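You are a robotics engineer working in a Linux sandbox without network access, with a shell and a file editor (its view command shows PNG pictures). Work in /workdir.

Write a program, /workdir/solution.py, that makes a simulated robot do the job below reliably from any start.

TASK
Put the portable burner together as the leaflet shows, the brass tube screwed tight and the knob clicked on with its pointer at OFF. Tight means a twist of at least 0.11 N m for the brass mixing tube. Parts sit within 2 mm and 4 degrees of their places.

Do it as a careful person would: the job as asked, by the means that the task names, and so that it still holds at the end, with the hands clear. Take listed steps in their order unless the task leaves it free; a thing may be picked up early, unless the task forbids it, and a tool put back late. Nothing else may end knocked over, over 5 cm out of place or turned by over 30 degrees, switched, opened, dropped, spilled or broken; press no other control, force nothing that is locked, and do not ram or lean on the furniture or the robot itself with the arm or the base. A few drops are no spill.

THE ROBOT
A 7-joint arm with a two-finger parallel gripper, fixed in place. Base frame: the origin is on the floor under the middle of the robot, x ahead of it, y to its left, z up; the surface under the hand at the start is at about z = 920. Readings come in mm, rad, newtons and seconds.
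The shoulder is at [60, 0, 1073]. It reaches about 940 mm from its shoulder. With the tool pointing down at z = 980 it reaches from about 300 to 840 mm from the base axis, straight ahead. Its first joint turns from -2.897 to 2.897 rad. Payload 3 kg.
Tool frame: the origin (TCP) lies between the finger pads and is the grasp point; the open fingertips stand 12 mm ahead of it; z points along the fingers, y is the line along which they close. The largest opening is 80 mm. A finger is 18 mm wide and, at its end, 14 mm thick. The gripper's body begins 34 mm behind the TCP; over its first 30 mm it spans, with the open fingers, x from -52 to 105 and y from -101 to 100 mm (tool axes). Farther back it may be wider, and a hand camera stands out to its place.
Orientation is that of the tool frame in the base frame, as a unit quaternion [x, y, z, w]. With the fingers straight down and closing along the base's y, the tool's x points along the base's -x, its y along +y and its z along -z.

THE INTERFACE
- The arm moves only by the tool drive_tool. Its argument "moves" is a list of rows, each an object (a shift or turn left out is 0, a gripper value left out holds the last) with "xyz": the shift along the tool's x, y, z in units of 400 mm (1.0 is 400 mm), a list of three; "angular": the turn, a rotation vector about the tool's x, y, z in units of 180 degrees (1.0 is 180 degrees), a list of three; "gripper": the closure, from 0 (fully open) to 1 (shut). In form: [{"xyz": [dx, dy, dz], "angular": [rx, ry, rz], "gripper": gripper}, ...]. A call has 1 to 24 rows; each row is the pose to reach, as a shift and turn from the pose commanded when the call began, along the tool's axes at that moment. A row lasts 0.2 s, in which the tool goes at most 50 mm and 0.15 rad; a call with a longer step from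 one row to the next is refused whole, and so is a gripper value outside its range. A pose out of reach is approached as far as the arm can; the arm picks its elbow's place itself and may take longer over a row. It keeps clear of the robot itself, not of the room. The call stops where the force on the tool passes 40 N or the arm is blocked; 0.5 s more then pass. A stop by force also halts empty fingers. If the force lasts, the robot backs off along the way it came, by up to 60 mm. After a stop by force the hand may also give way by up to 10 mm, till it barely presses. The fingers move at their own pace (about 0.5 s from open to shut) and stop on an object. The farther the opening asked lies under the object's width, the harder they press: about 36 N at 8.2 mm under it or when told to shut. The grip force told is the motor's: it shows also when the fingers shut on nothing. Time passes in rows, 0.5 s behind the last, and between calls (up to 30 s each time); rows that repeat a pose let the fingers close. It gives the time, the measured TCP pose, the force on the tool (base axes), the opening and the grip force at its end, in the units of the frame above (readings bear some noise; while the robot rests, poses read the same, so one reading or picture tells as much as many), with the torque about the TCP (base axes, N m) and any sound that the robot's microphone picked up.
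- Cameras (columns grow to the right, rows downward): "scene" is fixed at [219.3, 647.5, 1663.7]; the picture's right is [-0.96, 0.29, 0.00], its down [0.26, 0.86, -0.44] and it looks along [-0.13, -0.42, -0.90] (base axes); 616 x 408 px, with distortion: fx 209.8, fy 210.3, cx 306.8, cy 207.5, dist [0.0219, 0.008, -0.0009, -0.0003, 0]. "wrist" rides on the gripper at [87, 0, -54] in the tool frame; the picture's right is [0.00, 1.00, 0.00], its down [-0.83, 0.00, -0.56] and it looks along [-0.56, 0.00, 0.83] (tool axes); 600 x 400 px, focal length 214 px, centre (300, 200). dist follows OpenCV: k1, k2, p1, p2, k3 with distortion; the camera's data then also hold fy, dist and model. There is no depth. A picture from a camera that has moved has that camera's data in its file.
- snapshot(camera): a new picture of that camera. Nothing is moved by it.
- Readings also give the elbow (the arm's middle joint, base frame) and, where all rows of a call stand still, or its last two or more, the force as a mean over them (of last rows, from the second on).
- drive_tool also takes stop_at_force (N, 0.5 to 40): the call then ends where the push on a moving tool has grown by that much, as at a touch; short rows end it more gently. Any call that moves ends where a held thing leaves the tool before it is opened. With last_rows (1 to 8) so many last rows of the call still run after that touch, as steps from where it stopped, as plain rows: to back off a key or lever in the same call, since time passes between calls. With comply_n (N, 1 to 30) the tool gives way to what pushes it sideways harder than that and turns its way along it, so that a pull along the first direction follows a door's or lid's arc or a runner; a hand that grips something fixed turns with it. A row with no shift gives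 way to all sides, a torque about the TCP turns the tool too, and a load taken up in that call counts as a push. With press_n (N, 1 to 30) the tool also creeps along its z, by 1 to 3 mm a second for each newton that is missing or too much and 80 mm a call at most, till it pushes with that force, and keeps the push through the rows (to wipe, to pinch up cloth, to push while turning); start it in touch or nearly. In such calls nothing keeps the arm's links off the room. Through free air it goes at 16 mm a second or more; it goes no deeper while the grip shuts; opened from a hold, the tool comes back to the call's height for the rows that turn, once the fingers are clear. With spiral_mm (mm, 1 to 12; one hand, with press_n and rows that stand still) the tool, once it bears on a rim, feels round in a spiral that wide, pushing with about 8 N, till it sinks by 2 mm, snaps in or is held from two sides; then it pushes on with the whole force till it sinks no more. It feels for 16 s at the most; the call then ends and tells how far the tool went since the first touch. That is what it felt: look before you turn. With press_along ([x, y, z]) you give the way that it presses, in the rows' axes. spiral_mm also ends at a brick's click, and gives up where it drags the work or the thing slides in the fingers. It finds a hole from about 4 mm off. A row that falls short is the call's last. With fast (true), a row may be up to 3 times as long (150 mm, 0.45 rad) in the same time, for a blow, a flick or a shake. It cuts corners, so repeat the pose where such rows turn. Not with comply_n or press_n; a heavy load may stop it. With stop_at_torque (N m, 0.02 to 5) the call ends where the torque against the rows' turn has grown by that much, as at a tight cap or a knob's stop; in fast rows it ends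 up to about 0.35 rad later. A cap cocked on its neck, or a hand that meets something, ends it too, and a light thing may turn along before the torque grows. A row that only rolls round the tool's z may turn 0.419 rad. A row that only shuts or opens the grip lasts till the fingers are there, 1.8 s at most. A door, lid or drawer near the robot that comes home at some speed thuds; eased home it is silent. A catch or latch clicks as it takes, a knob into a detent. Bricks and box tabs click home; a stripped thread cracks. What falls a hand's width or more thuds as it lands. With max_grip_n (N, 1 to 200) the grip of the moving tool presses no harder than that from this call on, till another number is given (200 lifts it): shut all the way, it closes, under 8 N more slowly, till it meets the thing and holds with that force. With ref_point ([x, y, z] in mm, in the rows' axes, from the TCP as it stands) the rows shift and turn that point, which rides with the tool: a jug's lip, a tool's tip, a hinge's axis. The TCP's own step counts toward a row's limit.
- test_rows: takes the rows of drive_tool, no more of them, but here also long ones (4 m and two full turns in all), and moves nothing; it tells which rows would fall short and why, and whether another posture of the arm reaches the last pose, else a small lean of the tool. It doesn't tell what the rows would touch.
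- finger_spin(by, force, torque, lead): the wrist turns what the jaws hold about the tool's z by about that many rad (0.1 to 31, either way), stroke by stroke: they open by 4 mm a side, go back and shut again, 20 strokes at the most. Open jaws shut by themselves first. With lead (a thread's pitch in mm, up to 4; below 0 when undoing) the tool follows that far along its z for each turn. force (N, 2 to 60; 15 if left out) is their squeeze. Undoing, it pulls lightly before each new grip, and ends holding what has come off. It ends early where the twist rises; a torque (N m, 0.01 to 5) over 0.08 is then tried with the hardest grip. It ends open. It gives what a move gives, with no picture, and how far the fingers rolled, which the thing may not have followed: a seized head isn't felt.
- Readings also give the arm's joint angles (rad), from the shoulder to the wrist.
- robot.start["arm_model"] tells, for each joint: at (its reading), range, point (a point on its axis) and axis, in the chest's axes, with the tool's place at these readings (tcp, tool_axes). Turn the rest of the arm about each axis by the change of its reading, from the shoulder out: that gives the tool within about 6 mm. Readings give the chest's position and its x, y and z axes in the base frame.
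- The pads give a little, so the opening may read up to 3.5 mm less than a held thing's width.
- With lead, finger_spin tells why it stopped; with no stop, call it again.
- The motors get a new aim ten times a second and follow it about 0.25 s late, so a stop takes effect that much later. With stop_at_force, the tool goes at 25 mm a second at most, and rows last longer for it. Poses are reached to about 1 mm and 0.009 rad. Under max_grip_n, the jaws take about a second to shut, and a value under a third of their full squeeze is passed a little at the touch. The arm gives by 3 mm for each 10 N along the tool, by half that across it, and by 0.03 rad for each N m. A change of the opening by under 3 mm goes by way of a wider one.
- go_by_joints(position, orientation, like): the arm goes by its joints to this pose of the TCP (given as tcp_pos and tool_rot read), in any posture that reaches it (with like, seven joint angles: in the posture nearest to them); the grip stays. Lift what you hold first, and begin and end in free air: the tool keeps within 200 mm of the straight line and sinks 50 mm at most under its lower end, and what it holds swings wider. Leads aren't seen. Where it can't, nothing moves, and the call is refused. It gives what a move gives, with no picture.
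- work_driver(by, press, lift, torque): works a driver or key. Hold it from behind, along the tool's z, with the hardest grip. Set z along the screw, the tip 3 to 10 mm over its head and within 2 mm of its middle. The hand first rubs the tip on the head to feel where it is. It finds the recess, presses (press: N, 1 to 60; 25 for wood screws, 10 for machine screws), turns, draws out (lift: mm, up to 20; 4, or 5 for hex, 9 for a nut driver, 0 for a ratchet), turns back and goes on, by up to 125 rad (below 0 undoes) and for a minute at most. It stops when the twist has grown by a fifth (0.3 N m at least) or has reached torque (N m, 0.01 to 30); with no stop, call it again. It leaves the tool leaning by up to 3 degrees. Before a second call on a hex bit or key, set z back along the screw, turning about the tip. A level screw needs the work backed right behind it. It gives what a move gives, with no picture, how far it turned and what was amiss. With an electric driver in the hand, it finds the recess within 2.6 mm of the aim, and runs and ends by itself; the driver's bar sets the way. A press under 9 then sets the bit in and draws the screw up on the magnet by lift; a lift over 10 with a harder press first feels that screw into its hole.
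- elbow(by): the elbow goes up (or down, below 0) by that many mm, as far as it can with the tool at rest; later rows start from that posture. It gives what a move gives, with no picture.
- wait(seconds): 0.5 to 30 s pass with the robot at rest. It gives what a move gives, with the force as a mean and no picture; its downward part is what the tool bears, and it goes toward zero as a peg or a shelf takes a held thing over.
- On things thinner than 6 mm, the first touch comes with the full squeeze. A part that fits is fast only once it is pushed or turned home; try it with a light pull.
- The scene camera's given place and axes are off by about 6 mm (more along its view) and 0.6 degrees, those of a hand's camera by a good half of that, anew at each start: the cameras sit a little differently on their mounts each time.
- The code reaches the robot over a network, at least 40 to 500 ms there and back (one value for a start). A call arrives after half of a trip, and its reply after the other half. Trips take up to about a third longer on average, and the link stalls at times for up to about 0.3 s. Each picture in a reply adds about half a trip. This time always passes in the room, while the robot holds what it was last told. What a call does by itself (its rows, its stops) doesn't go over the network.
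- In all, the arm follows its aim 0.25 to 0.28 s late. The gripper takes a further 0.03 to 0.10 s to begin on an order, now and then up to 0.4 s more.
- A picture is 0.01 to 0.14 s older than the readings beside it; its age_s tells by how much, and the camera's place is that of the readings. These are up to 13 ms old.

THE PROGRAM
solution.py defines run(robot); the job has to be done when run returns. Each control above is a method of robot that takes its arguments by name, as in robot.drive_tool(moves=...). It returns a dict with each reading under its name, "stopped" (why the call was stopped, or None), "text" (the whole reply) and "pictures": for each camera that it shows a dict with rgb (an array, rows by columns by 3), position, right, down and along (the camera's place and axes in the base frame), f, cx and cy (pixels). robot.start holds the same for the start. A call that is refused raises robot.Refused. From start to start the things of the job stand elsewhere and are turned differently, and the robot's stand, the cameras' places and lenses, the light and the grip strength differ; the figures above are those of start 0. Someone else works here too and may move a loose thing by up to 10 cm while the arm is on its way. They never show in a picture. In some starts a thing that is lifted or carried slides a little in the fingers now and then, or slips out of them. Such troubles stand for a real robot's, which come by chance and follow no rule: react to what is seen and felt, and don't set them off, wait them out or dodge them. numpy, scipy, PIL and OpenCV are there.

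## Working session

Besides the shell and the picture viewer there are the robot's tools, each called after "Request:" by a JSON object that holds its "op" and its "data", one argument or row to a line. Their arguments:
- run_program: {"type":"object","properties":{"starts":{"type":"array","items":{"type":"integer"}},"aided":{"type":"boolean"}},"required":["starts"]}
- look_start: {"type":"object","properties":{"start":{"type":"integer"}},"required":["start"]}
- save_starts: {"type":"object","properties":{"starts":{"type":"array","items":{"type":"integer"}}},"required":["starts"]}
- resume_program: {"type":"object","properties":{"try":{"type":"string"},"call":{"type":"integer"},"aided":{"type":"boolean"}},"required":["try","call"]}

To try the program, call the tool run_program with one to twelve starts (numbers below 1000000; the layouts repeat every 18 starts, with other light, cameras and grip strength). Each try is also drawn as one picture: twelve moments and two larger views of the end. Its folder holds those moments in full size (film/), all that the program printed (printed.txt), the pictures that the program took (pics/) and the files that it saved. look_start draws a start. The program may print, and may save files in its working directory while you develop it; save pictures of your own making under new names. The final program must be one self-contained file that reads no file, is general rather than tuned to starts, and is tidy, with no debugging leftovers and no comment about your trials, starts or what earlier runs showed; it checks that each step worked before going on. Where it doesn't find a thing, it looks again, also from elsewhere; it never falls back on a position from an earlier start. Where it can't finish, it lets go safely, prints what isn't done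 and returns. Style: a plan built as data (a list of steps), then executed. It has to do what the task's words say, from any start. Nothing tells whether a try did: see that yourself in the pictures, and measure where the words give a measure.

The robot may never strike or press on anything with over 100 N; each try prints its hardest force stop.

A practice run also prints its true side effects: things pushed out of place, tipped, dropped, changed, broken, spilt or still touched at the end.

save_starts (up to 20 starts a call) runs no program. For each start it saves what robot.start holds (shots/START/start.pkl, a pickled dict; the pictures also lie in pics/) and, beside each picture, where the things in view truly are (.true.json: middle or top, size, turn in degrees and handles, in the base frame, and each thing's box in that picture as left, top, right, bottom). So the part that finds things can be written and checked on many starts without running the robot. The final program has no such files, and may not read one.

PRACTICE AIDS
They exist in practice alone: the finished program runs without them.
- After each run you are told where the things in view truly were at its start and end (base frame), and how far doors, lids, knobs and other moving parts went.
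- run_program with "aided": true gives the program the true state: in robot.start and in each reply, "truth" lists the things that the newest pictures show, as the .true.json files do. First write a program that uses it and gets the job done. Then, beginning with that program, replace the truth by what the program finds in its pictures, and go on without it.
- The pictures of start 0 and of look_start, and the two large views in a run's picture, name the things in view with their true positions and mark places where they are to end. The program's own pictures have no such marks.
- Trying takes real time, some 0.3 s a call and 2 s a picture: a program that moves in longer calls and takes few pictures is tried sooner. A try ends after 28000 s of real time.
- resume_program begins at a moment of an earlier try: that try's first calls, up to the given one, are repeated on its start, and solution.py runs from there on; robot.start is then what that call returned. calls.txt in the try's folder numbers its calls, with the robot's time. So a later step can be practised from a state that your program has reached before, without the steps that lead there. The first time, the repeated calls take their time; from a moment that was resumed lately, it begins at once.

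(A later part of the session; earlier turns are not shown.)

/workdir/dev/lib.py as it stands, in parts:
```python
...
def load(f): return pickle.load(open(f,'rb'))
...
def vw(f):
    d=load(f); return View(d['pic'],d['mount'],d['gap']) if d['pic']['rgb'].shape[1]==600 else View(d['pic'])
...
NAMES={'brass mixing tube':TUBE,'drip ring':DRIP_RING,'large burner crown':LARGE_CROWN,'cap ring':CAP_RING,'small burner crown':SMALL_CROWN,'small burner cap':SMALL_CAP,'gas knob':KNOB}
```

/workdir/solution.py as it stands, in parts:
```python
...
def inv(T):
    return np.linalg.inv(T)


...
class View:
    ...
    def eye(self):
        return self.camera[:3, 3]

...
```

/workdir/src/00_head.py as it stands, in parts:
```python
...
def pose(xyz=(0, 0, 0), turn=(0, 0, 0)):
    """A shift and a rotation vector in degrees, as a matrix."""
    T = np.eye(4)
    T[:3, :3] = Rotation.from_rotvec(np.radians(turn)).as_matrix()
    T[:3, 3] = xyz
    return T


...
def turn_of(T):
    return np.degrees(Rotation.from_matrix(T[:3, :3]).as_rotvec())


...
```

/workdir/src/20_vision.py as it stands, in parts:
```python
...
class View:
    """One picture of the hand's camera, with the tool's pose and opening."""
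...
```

View /workdir/v/a.png

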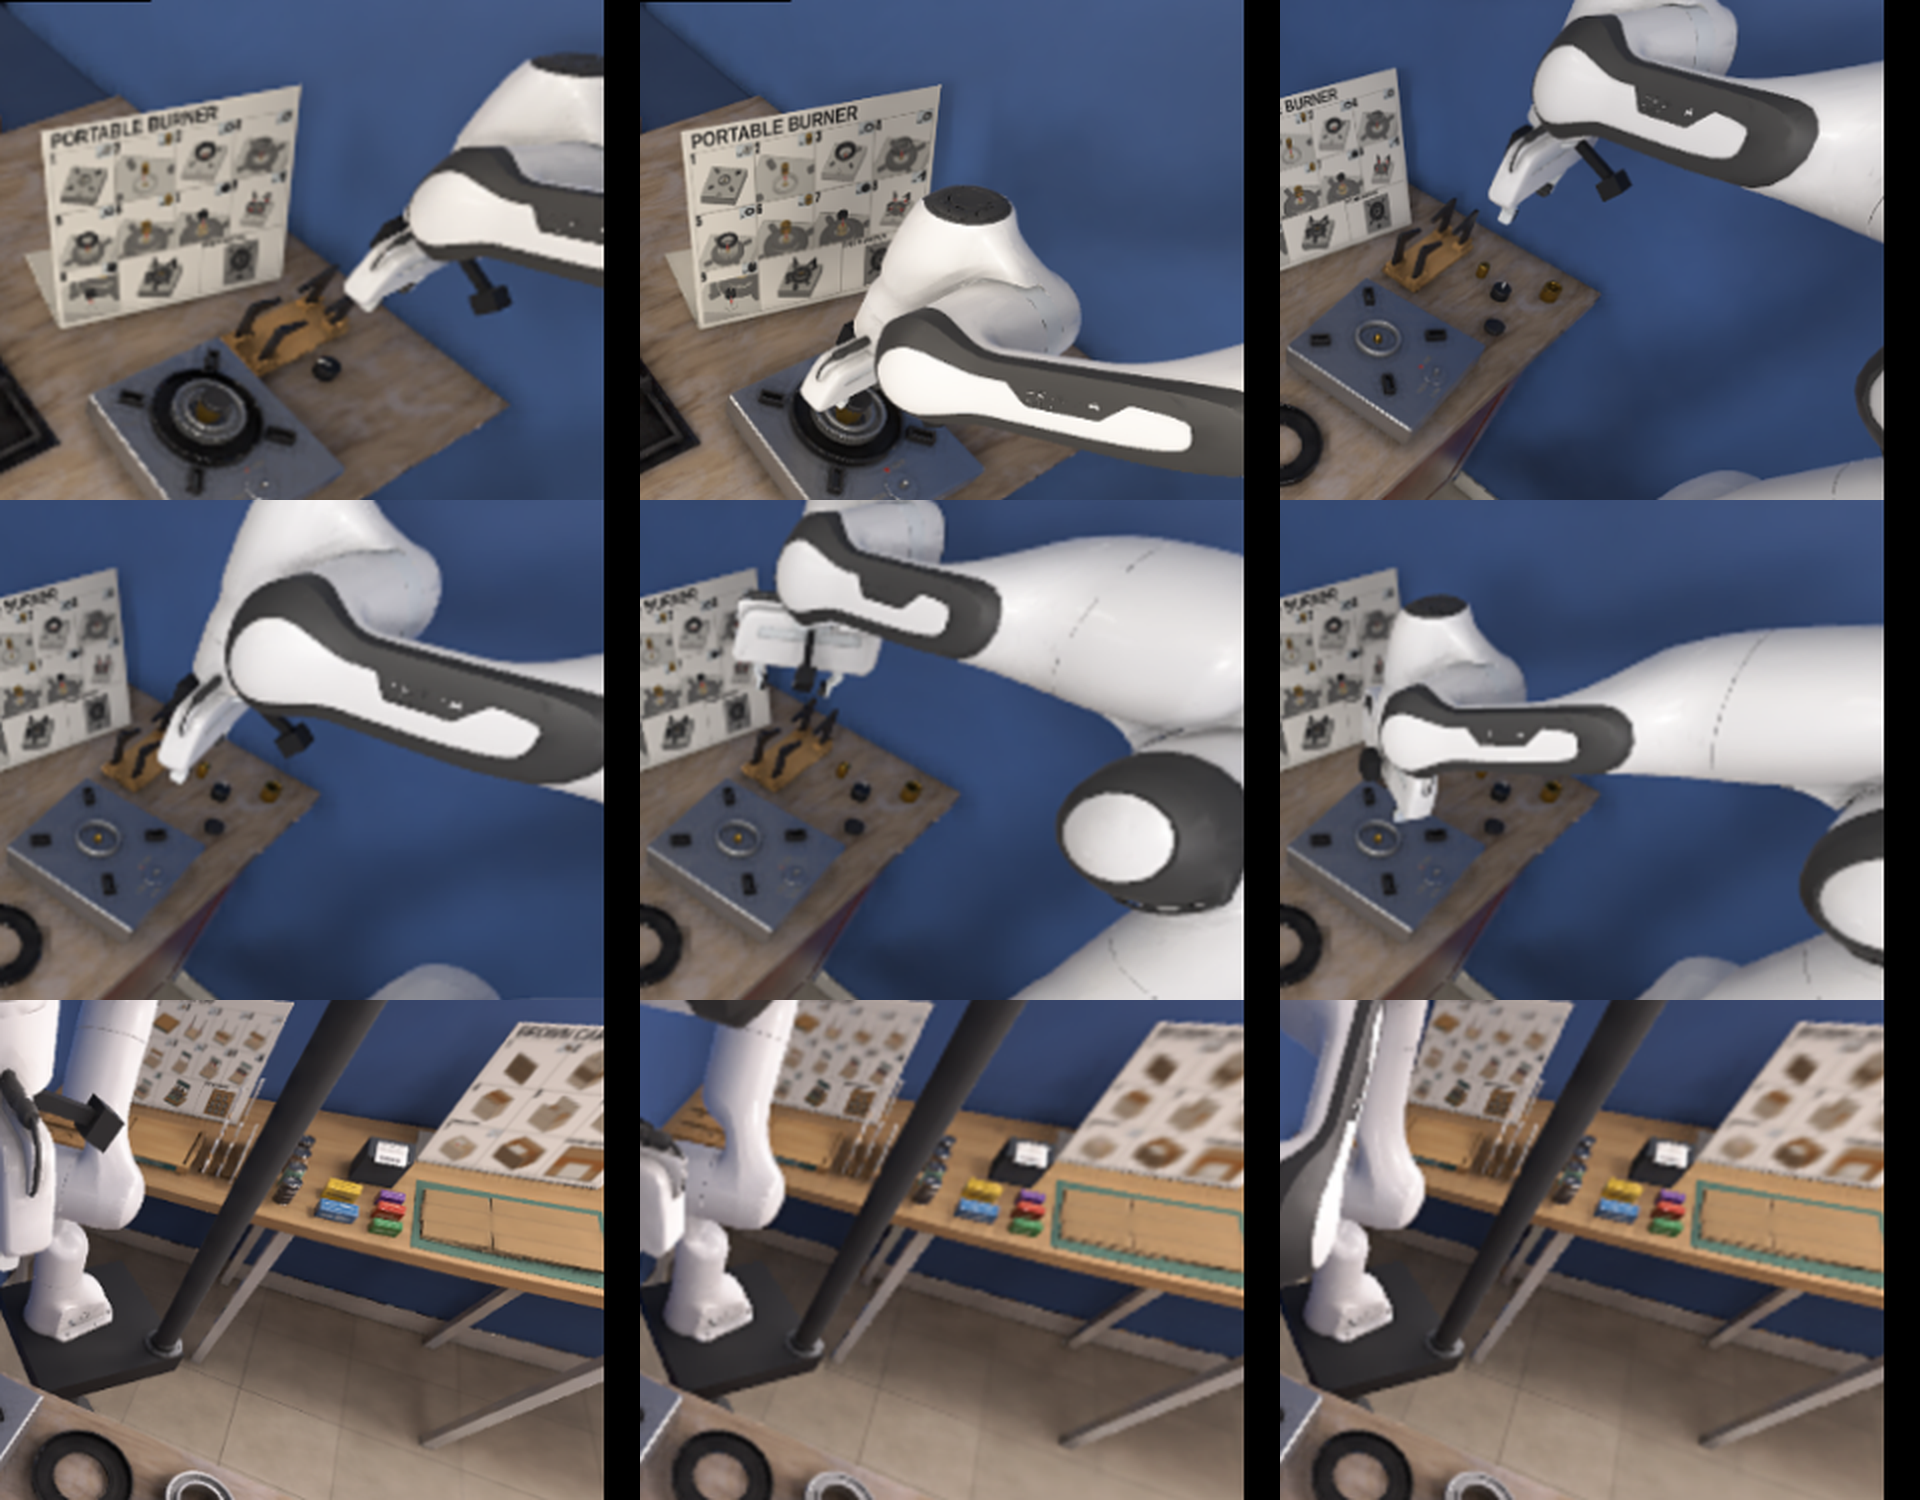

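```bash
cd /workdir && cat > /tmp/a.py <<'E'
exec(open('/workdir/dev/lib.py').read())
E_=[]
for s in range(18,36):
    e=[]
    for f in sorted(glob.glob(f'runs/01[34]_start{s}/snap*')):
        d=load(f); v=vw(f); D=inv(d['at'])@v.tool; e.append(np.r_[D[:3,3],turn_of(D)])
    E_.append(e)
E_=np.array(E_); print(E_.mean(1).mean(0),E_.mean(1).std(0),E_.std(1).mean(0))
for t in load('runs/013_start20/snap_002_left.pkl')['truth']+load('runs/013_start24/snap_002_left.pkl')['truth']:
    if t['name'] not in NAMES and 'wok' not in t['name']: print({k:v for k,v in t.items() if k!='box'})
print(load('runs/013_start20/snap_002_left.pkl')['pic'].keys())
E
python3 /tmp/a.py; grep -E "spin|spiral|touch" runs/007_start1/printed.txt | cut -c1-420; grep -E "^(press|pull|ease|touch)" runs/012_start1/printed.txt | cut -c1-420;  grep -E "^(spiral|touch)" runs/010_start1/printed.txt | cut -c1-420
```

```text
[ 0.13  0.01 -0.05 -0.   -0.02  0.01] [0.23 0.17 0.1  0.03 0.03 0.04] [0.24 0.26 0.16 0.05 0.05 0.04]
{'name': 'portable burner case', 'centre': [505.0, 52.0, 957.0], 'size': [240.0, 262.0, 74.0], 'yaw': -85.0, 'tilt': 0, 'foot_top_z': [920.0, 994.0]}
{'name': 'portable burner case', 'centre': [581.0, 44.0, 957.0], 'size': [240.0, 262.0, 74.0], 'yaw': -92.0, 'tilt': 0, 'foot_top_z': [920.0, 994.0]}
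dict_keys(['position', 'right', 'down', 'along', 'f', 'cx', 'cy', 'age_s', 'rgb'])
touch      t=18.6 p=[ 457.5   33.9 1010.3] e=[0. 0. 0.] F=[0.2, -0.1, 0.2] M=[0.0, 0.03, -0.02] gap=21.4 g=34.6 q3=-0.002 stopped in row 8: the force on the tool changed by as much as was asked; the commanded pose now lies on the row's line, as far along as the tool got
spiral     t=23.9 p=[ 457.5   33.9 1010.3] e=[0. 0. 0.] F=[-0.2, -0.4, 0.4] M=[-0.01, -0.07, -0.03] gap=21.4 g=33.6 q3=-0.003 mean force: [-0.58, 0.59, 4.08] | the tool went since the first touch: [0.0, 0.0, 0.0] | stopped in row 3: it sank and bears again, or is held from two sides; the commanded pose is now the measured one
spin       t=92.9 p=[ 457.9   32.8 1005.9] e=[0. 0. 0.] F=[-0.7, 0.3, -0.1] M=[0.04, -0.02, -0.01] gap=34.0 g=0.1 q3=0.49 mean force: [-0.01, 0.02, 0.07] | fingers rolled: 18.85 | strokes: 8 | stopped: the twist at the wrist rose to the torque asked for
spin       t=104.7 p=[ 457.8   32.8 1005.9] e=[0. 0. 0.] F=[-0.5, 0.4, -0.3] M=[0.03, 0.05, 0.0] gap=32.9 g=0.0 q3=0.489 mean force: [0.28, -0.16, -0.09] | fingers rolled: 0.017 | strokes: 2 | stopped: the twist at the wrist rose to the torque asked for
spin       t=115.9 p=[ 457.9   32.7 1006. ] e=[0. 0. 0.] F=[0.3, 0.2, -0.3] M=[-0.02, 0.01, -0.02] gap=32.9 g=0.2 q3=0.487 mean force: [0.11, 0.04, 0.1] | fingers rolled: 0.017 | strokes: 2 | stopped: the twist at the wrist rose to the torque asked for
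touch      t=259.4 p=[ 338.5   37.4 1014.1] e=[0. 0. 0.] F=[-0.1, 0.6, -0.5] M=[0.01, 0.0, 0.0] gap=35.0 g=33.7 q3=0.127 stopped in row 6: the force on the tool changed by as much as was asked; the commanded pose now lies on the row's line, as far along as the tool got
press5     t=262.2 p=[ 338.6   36.9 1008.6] e=[0. 0. 0.] F=[4.3, 2.1, 0.6] M=[0.04, -0.08, 0.02] gap=35.0 g=33.9 q3=0.127 mean force: [2.9, 0.15, 1.43]
press10    t=265.0 p=[ 339.1   36.9 1002.2] e=[0. 0. 0.] F=[5.3, -0.8, 8.0] M=[-0.13, 0.05, 0.03] gap=35.0 g=33.9 q3=0.133 mean force: [3.89, -0.76, 7.08] | heard: snap
press15    t=267.8 p=[ 339.1   36.9 1002.2] e=[0. 0. 0.] F=[3.2, -2.0, 13.3] M=[-0.06, 0.02, 0.02] gap=35.0 g=34.4 q3=0.133 mean force: [2.6, -0.56, 14.29]
press22    t=270.6 p=[ 339.1   36.9 1002.1] e=[0. 0. 0.] F=[-0.6, -1.2, 22.6] M=[-0.05, 0.08, -0.02] gap=35.0 g=33.8 q3=0.131 mean force: [-1.53, 0.25, 21.43]
ease       t=274.0 p=[ 339.1   36.9 1002.1] e=[0. 0. 0.] F=[2.5, 1.7, 7.2] M=[-0.03, -0.09, 0.02] gap=35.0 g=33.5 q3=0.129 
pull       t=275.6 p=[ 339.1   36.9 1002.1] e=[0. 0. 0.] F=[5.4, -2.0, -1.9] M=[0.05, 0.0, 0.03] gap=35.0 g=33.8 q3=0.129 stopped in row 4: the force on the tool changed by as much as was asked; the commanded pose now lies on the row's line, as far along as the tool got
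touch      t=252.0 p=[ 385.8  -34.6 1047.8] e=[0. 0. 0.] F=[-0.4, -0.8, -0.3] M=[-0.01, 0.01, 0.01] gap=7.9 g=33.7 q3=-0.138 stopped in row 12: the force on the tool changed by as much as was asked; the commanded pose now lies on the row's line, as far along as the tool got
touch      t=290.0 p=[ 530.1  102.  1047.6] e=[0. 0. 0.] F=[1.0, -0.8, 0.1] M=[-0.03, 0.0, -0.01] gap=8.3 g=33.8 q3=-0.056 stopped in row 12: the force on the tool changed by as much as was asked; the commanded pose now lies on the row's line, as far along as the tool got
touch      t=327.2 p=[ 388.   106.8 1060.7] e=[0. 0. 0.] F=[0.5, -0.7, -0.9] M=[0.0, -0.04, 0.01] gap=7.9 g=33.3 q3=0.368 stopped in row 6: the force on the tool changed by as much as was asked; the commanded pose now lies on the row's line, as far along as the tool got
spiral     t=346.2 p=[ 389.8  105.3 1048.7] e=[0. 0. 0.] F=[-6.3, 6.3, 2.6] M=[0.23, 0.34, 0.04] gap=7.7 g=34.4 q3=0.358 mean force: [-0.12, -0.18, 3.43] | the tool went since the first touch: [1.8, -1.4, -0.2]
touch      t=387.7 p=[ 527.4  -37.4 1061.2] e=[0. 0. 0.] F=[0.0, -0.4, 0.0] M=[-0.04, -0.01, 0.01] gap=7.7 g=33.6 q3=-0.236 stopped in row 5: the force on the tool changed by as much as was asked; the commanded pose now lies on the row's line, as far along as the tool got
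spiral     t=392.4 p=[ 526.3  -37.9 1048.5] e=[0. 0. 0.] F=[0.2, -0.5, -1.8] M=[-0.02, -0.01, 0.01] gap=7.7 g=33.8 q3=-0.234 mean force: [-0.58, -0.06, 2.31] | the tool went since the first touch: [-1.1, -0.4, -12.6] | stopped in row 3: it sank and bears again, or is held from two sides; the commanded pose is now the measured one
```

```bash
cd /workdir && cat > /tmp/a.py <<'E'
exec(open('/workdir/dev/lib.py').read())
seen=set()
for f in glob.glob('shots/*/pics/*.true.json'):
    for t in json.load(open(f))['things']:
        if t['name'] not in NAMES and t['name'] not in seen: seen.add(t['name']); print(f,{k:v for k,v in t.items() if k!='box'})
for s in range(18):
    st=load(f'shots/{s}/start.pkl'); p=st['pictures']['wrist']; v=View(p,np.eye(4),80); T=pose(st['tcp_pos']); T[:3,:3]=Rotation.from_quat(st['tool_rot']).as_matrix(); D=inv(T)@v.tool
    print(s,st['tcp_pos'],st['tool_rot'],D[:3,3],turn_of(D),round(p['f']),st['joint angles'])
E
python3 /tmp/a.py; head -20 runs/013_start18/calls.txt | cut -c1-300
```

```text
shots/3/pics/000_wrist.true.json {'name': 'portable burner case', 'centre': [410.0, 350.0, 957.0], 'size': [240.0, 262.0, 74.0], 'yaw': -49.0, 'tilt': 0, 'foot_top_z': [920.0, 994.0]}
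shots/3/pics/000_wrist.true.json {'name': 'wok support finger', 'centre': [671.0, 301.0, 974.0], 'size': [71.0, 8.0, 84.0], 'yaw': 123.0, 'tilt': 0, 'foot_top_z': [932.0, 1016.0]}
shots/8/pics/000_wrist.true.json {'name': 'finger rest', 'centre': [604.0, -224.0, 932.0], 'size': [200.0, 90.0, 25.0], 'yaw': -88.0, 'tilt': 0, 'foot_top_z': [920.0, 945.0]}
shots/1/pics/000_wrist.true.json {'name': 'portable burner leaflet', 'centre': [779.0, -136.0, 1053.0], 'size': [420.0, 193.0, 265.0], 'yaw': -103.0, 'tilt': 0, 'foot_top_z': [920.0, 1185.0]}
0 [432.2, -173.2, 1225.2] [0.0, 1.0, 0.0, 0.0] [-0.36  0.01  0.25] [-0.05  0.1   0.09] 214 [-0.37, -0.466, -0.051, 2.147, -0.023, 1.461, -0.414]
1 [443.5, -216.2, 1240.8] [0.0, 1.0, 0.0, 0.0] [-0.29 -0.22  0.09] [-0.05  0.06 -0.02] 214 [-0.45, -0.37, -0.051, 2.023, -0.019, 1.489, -0.496]
2 [449.5, -88.1, 1215.5] [0.0, 1.0, 0.0, 0.0] [ 0.03 -0.44  0.18] [-0.02 -0.02 -0.03] 214 [-0.164, -0.503, -0.045, 2.201, -0.023, 1.443, -0.201]
3 [459.3, -16.4, 1281.3] [0.0, 1.0, 0.0, 0.0] [ 0.37 -0.48  0.04] [-0.07  0.03 -0.04] 214 [0.002, -0.469, -0.031, 2.004, -0.014, 1.607, -0.028]
4 [350.4, 397.9, 1220.9] [0.0, 1.0, 0.0, 0.0] [0.05 0.24 0.01] [-0.02  0.   -0.01] 214 [0.904, -0.216, 0.031, 1.925, 0.007, 1.431, 0.934]
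5 [349.0, -242.4, 1209.9] [0.0, 1.0, 0.0, 0.0] [-0.15  0.14  0.1 ] [ 0.06 -0.    0.  ] 214 [-0.518, -0.579, -0.136, 2.271, -0.075, 1.449, -0.623]
6 [449.1, 239.3, 1216.4] [0.0, 1.0, 0.0, 0.0] [-0.04  0.4   0.02] [-0.07  0.02  0.05] 214 [0.501, -0.326, 0.042, 2.046, 0.014, 1.422, 0.539]
7 [370.1, -92.0, 1272.0] [0.0, 1.0, 0.0, 0.0] [-0.07  0.38 -0.13] [-0.02 -0.02 -0.04] 214 [-0.143, -0.705, -0.091, 2.196, -0.059, 1.649, -0.218]
8 [524.5, 1.9, 1215.4] [0.0, 1.0, 0.0, 0.0] [-1.46  0.24  2.64] [-0.    0.1  -0.03] 214 [0.005, -0.304, -0.002, 2.028, 0.0, 1.419, 0.005]
9 [397.7, 6.2, 1279.9] [0.0, 1.0, 0.0, 0.0] [ 0.09 -0.34 -0.04] [-0.03  0.04 -0.02] 214 [-0.012, -0.653, 0.019, 2.143, 0.012, 1.651, 0.005]
10 [228.1, 482.7, 1185.0] [0.0, 1.0, 0.0, 0.0] [0.07 0.1  0.03] [ 0.01  0.02 -0.07] 214 [1.236, -0.162, 0.0, 1.96, 0.0, 1.344, 1.236]
11 [410.3, -226.7, 1264.7] [0.0, 1.0, 0.0, 0.0] [ 0.14  0.35 -0.02] [-0.   -0.01 -0.03] 214 [-0.482, -0.429, -0.07, 2.012, -0.03, 1.557, -0.546]
12 [277.5, 481.5, 1237.8] [0.0, 1.0, 0.0, 0.0] [-0.09  0.24 -0.17] [ 0.09 -0.04 -0.01] 214 [1.126, -0.099, 0.019, 1.756, 0.002, 1.485, 1.145]
13 [323.1, -269.5, 1200.2] [-0.001, 1.0, 0.0, 0.0] [-0.05  0.38 -0.1 ] [ 0.01 -0.    0.12] 214 [-0.524, -0.592, -0.209, 2.295, -0.117, 1.429, -0.682]
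14 [336.0, -192.1, 1261.9] [0.0, 1.0, 0.0, 0.0] [-0.1  -0.56 -0.02] [-0.02  0.05  0.05] 214 [-0.431, -0.679, -0.117, 2.203, -0.073, 1.613, -0.525]
15 [514.7, 6.3, 1247.3] [0.0, 1.0, 0.0, 0.0] [ 0.65  0.35 -0.  ] [-0.07 -0.    0.01] 214 [0.012, -0.323, 0.002, 1.963, 0.0, 1.501, 0.012]
16 [422.9, -19.5, 1289.6] [0.0, 1.0, 0.0, 0.0] [ 0.05 -0.28 -0.17] [-0.01 -0.11  0.12] 214 [-0.014, -0.569, -0.026, 2.059, -0.014, 1.651, -0.038]
17 [462.6, 37.2, 1275.2] [0.0, 1.0, 0.0, 0.0] [ 0.15  0.33 -0.1 ] [ 0.05 -0.   -0.05] 214 [0.003, -0.461, 0.066, 2.012, 0.03, 1.59, 0.063]
1 4.0 s drive_tool
2 4.1 s snapshot
3 7.3 s drive_tool
4 7.4 s snapshot
5 9.8 s drive_tool
6 9.9 s snapshot
7 12.8 s drive_tool
8 12.8 s snapshot
9 15.1 s drive_tool
10 15.2 s snapshot
11 19.2 s drive_tool
12 19.3 s snapshot
13 23.3 s drive_tool
14 23.4 s snapshot
```

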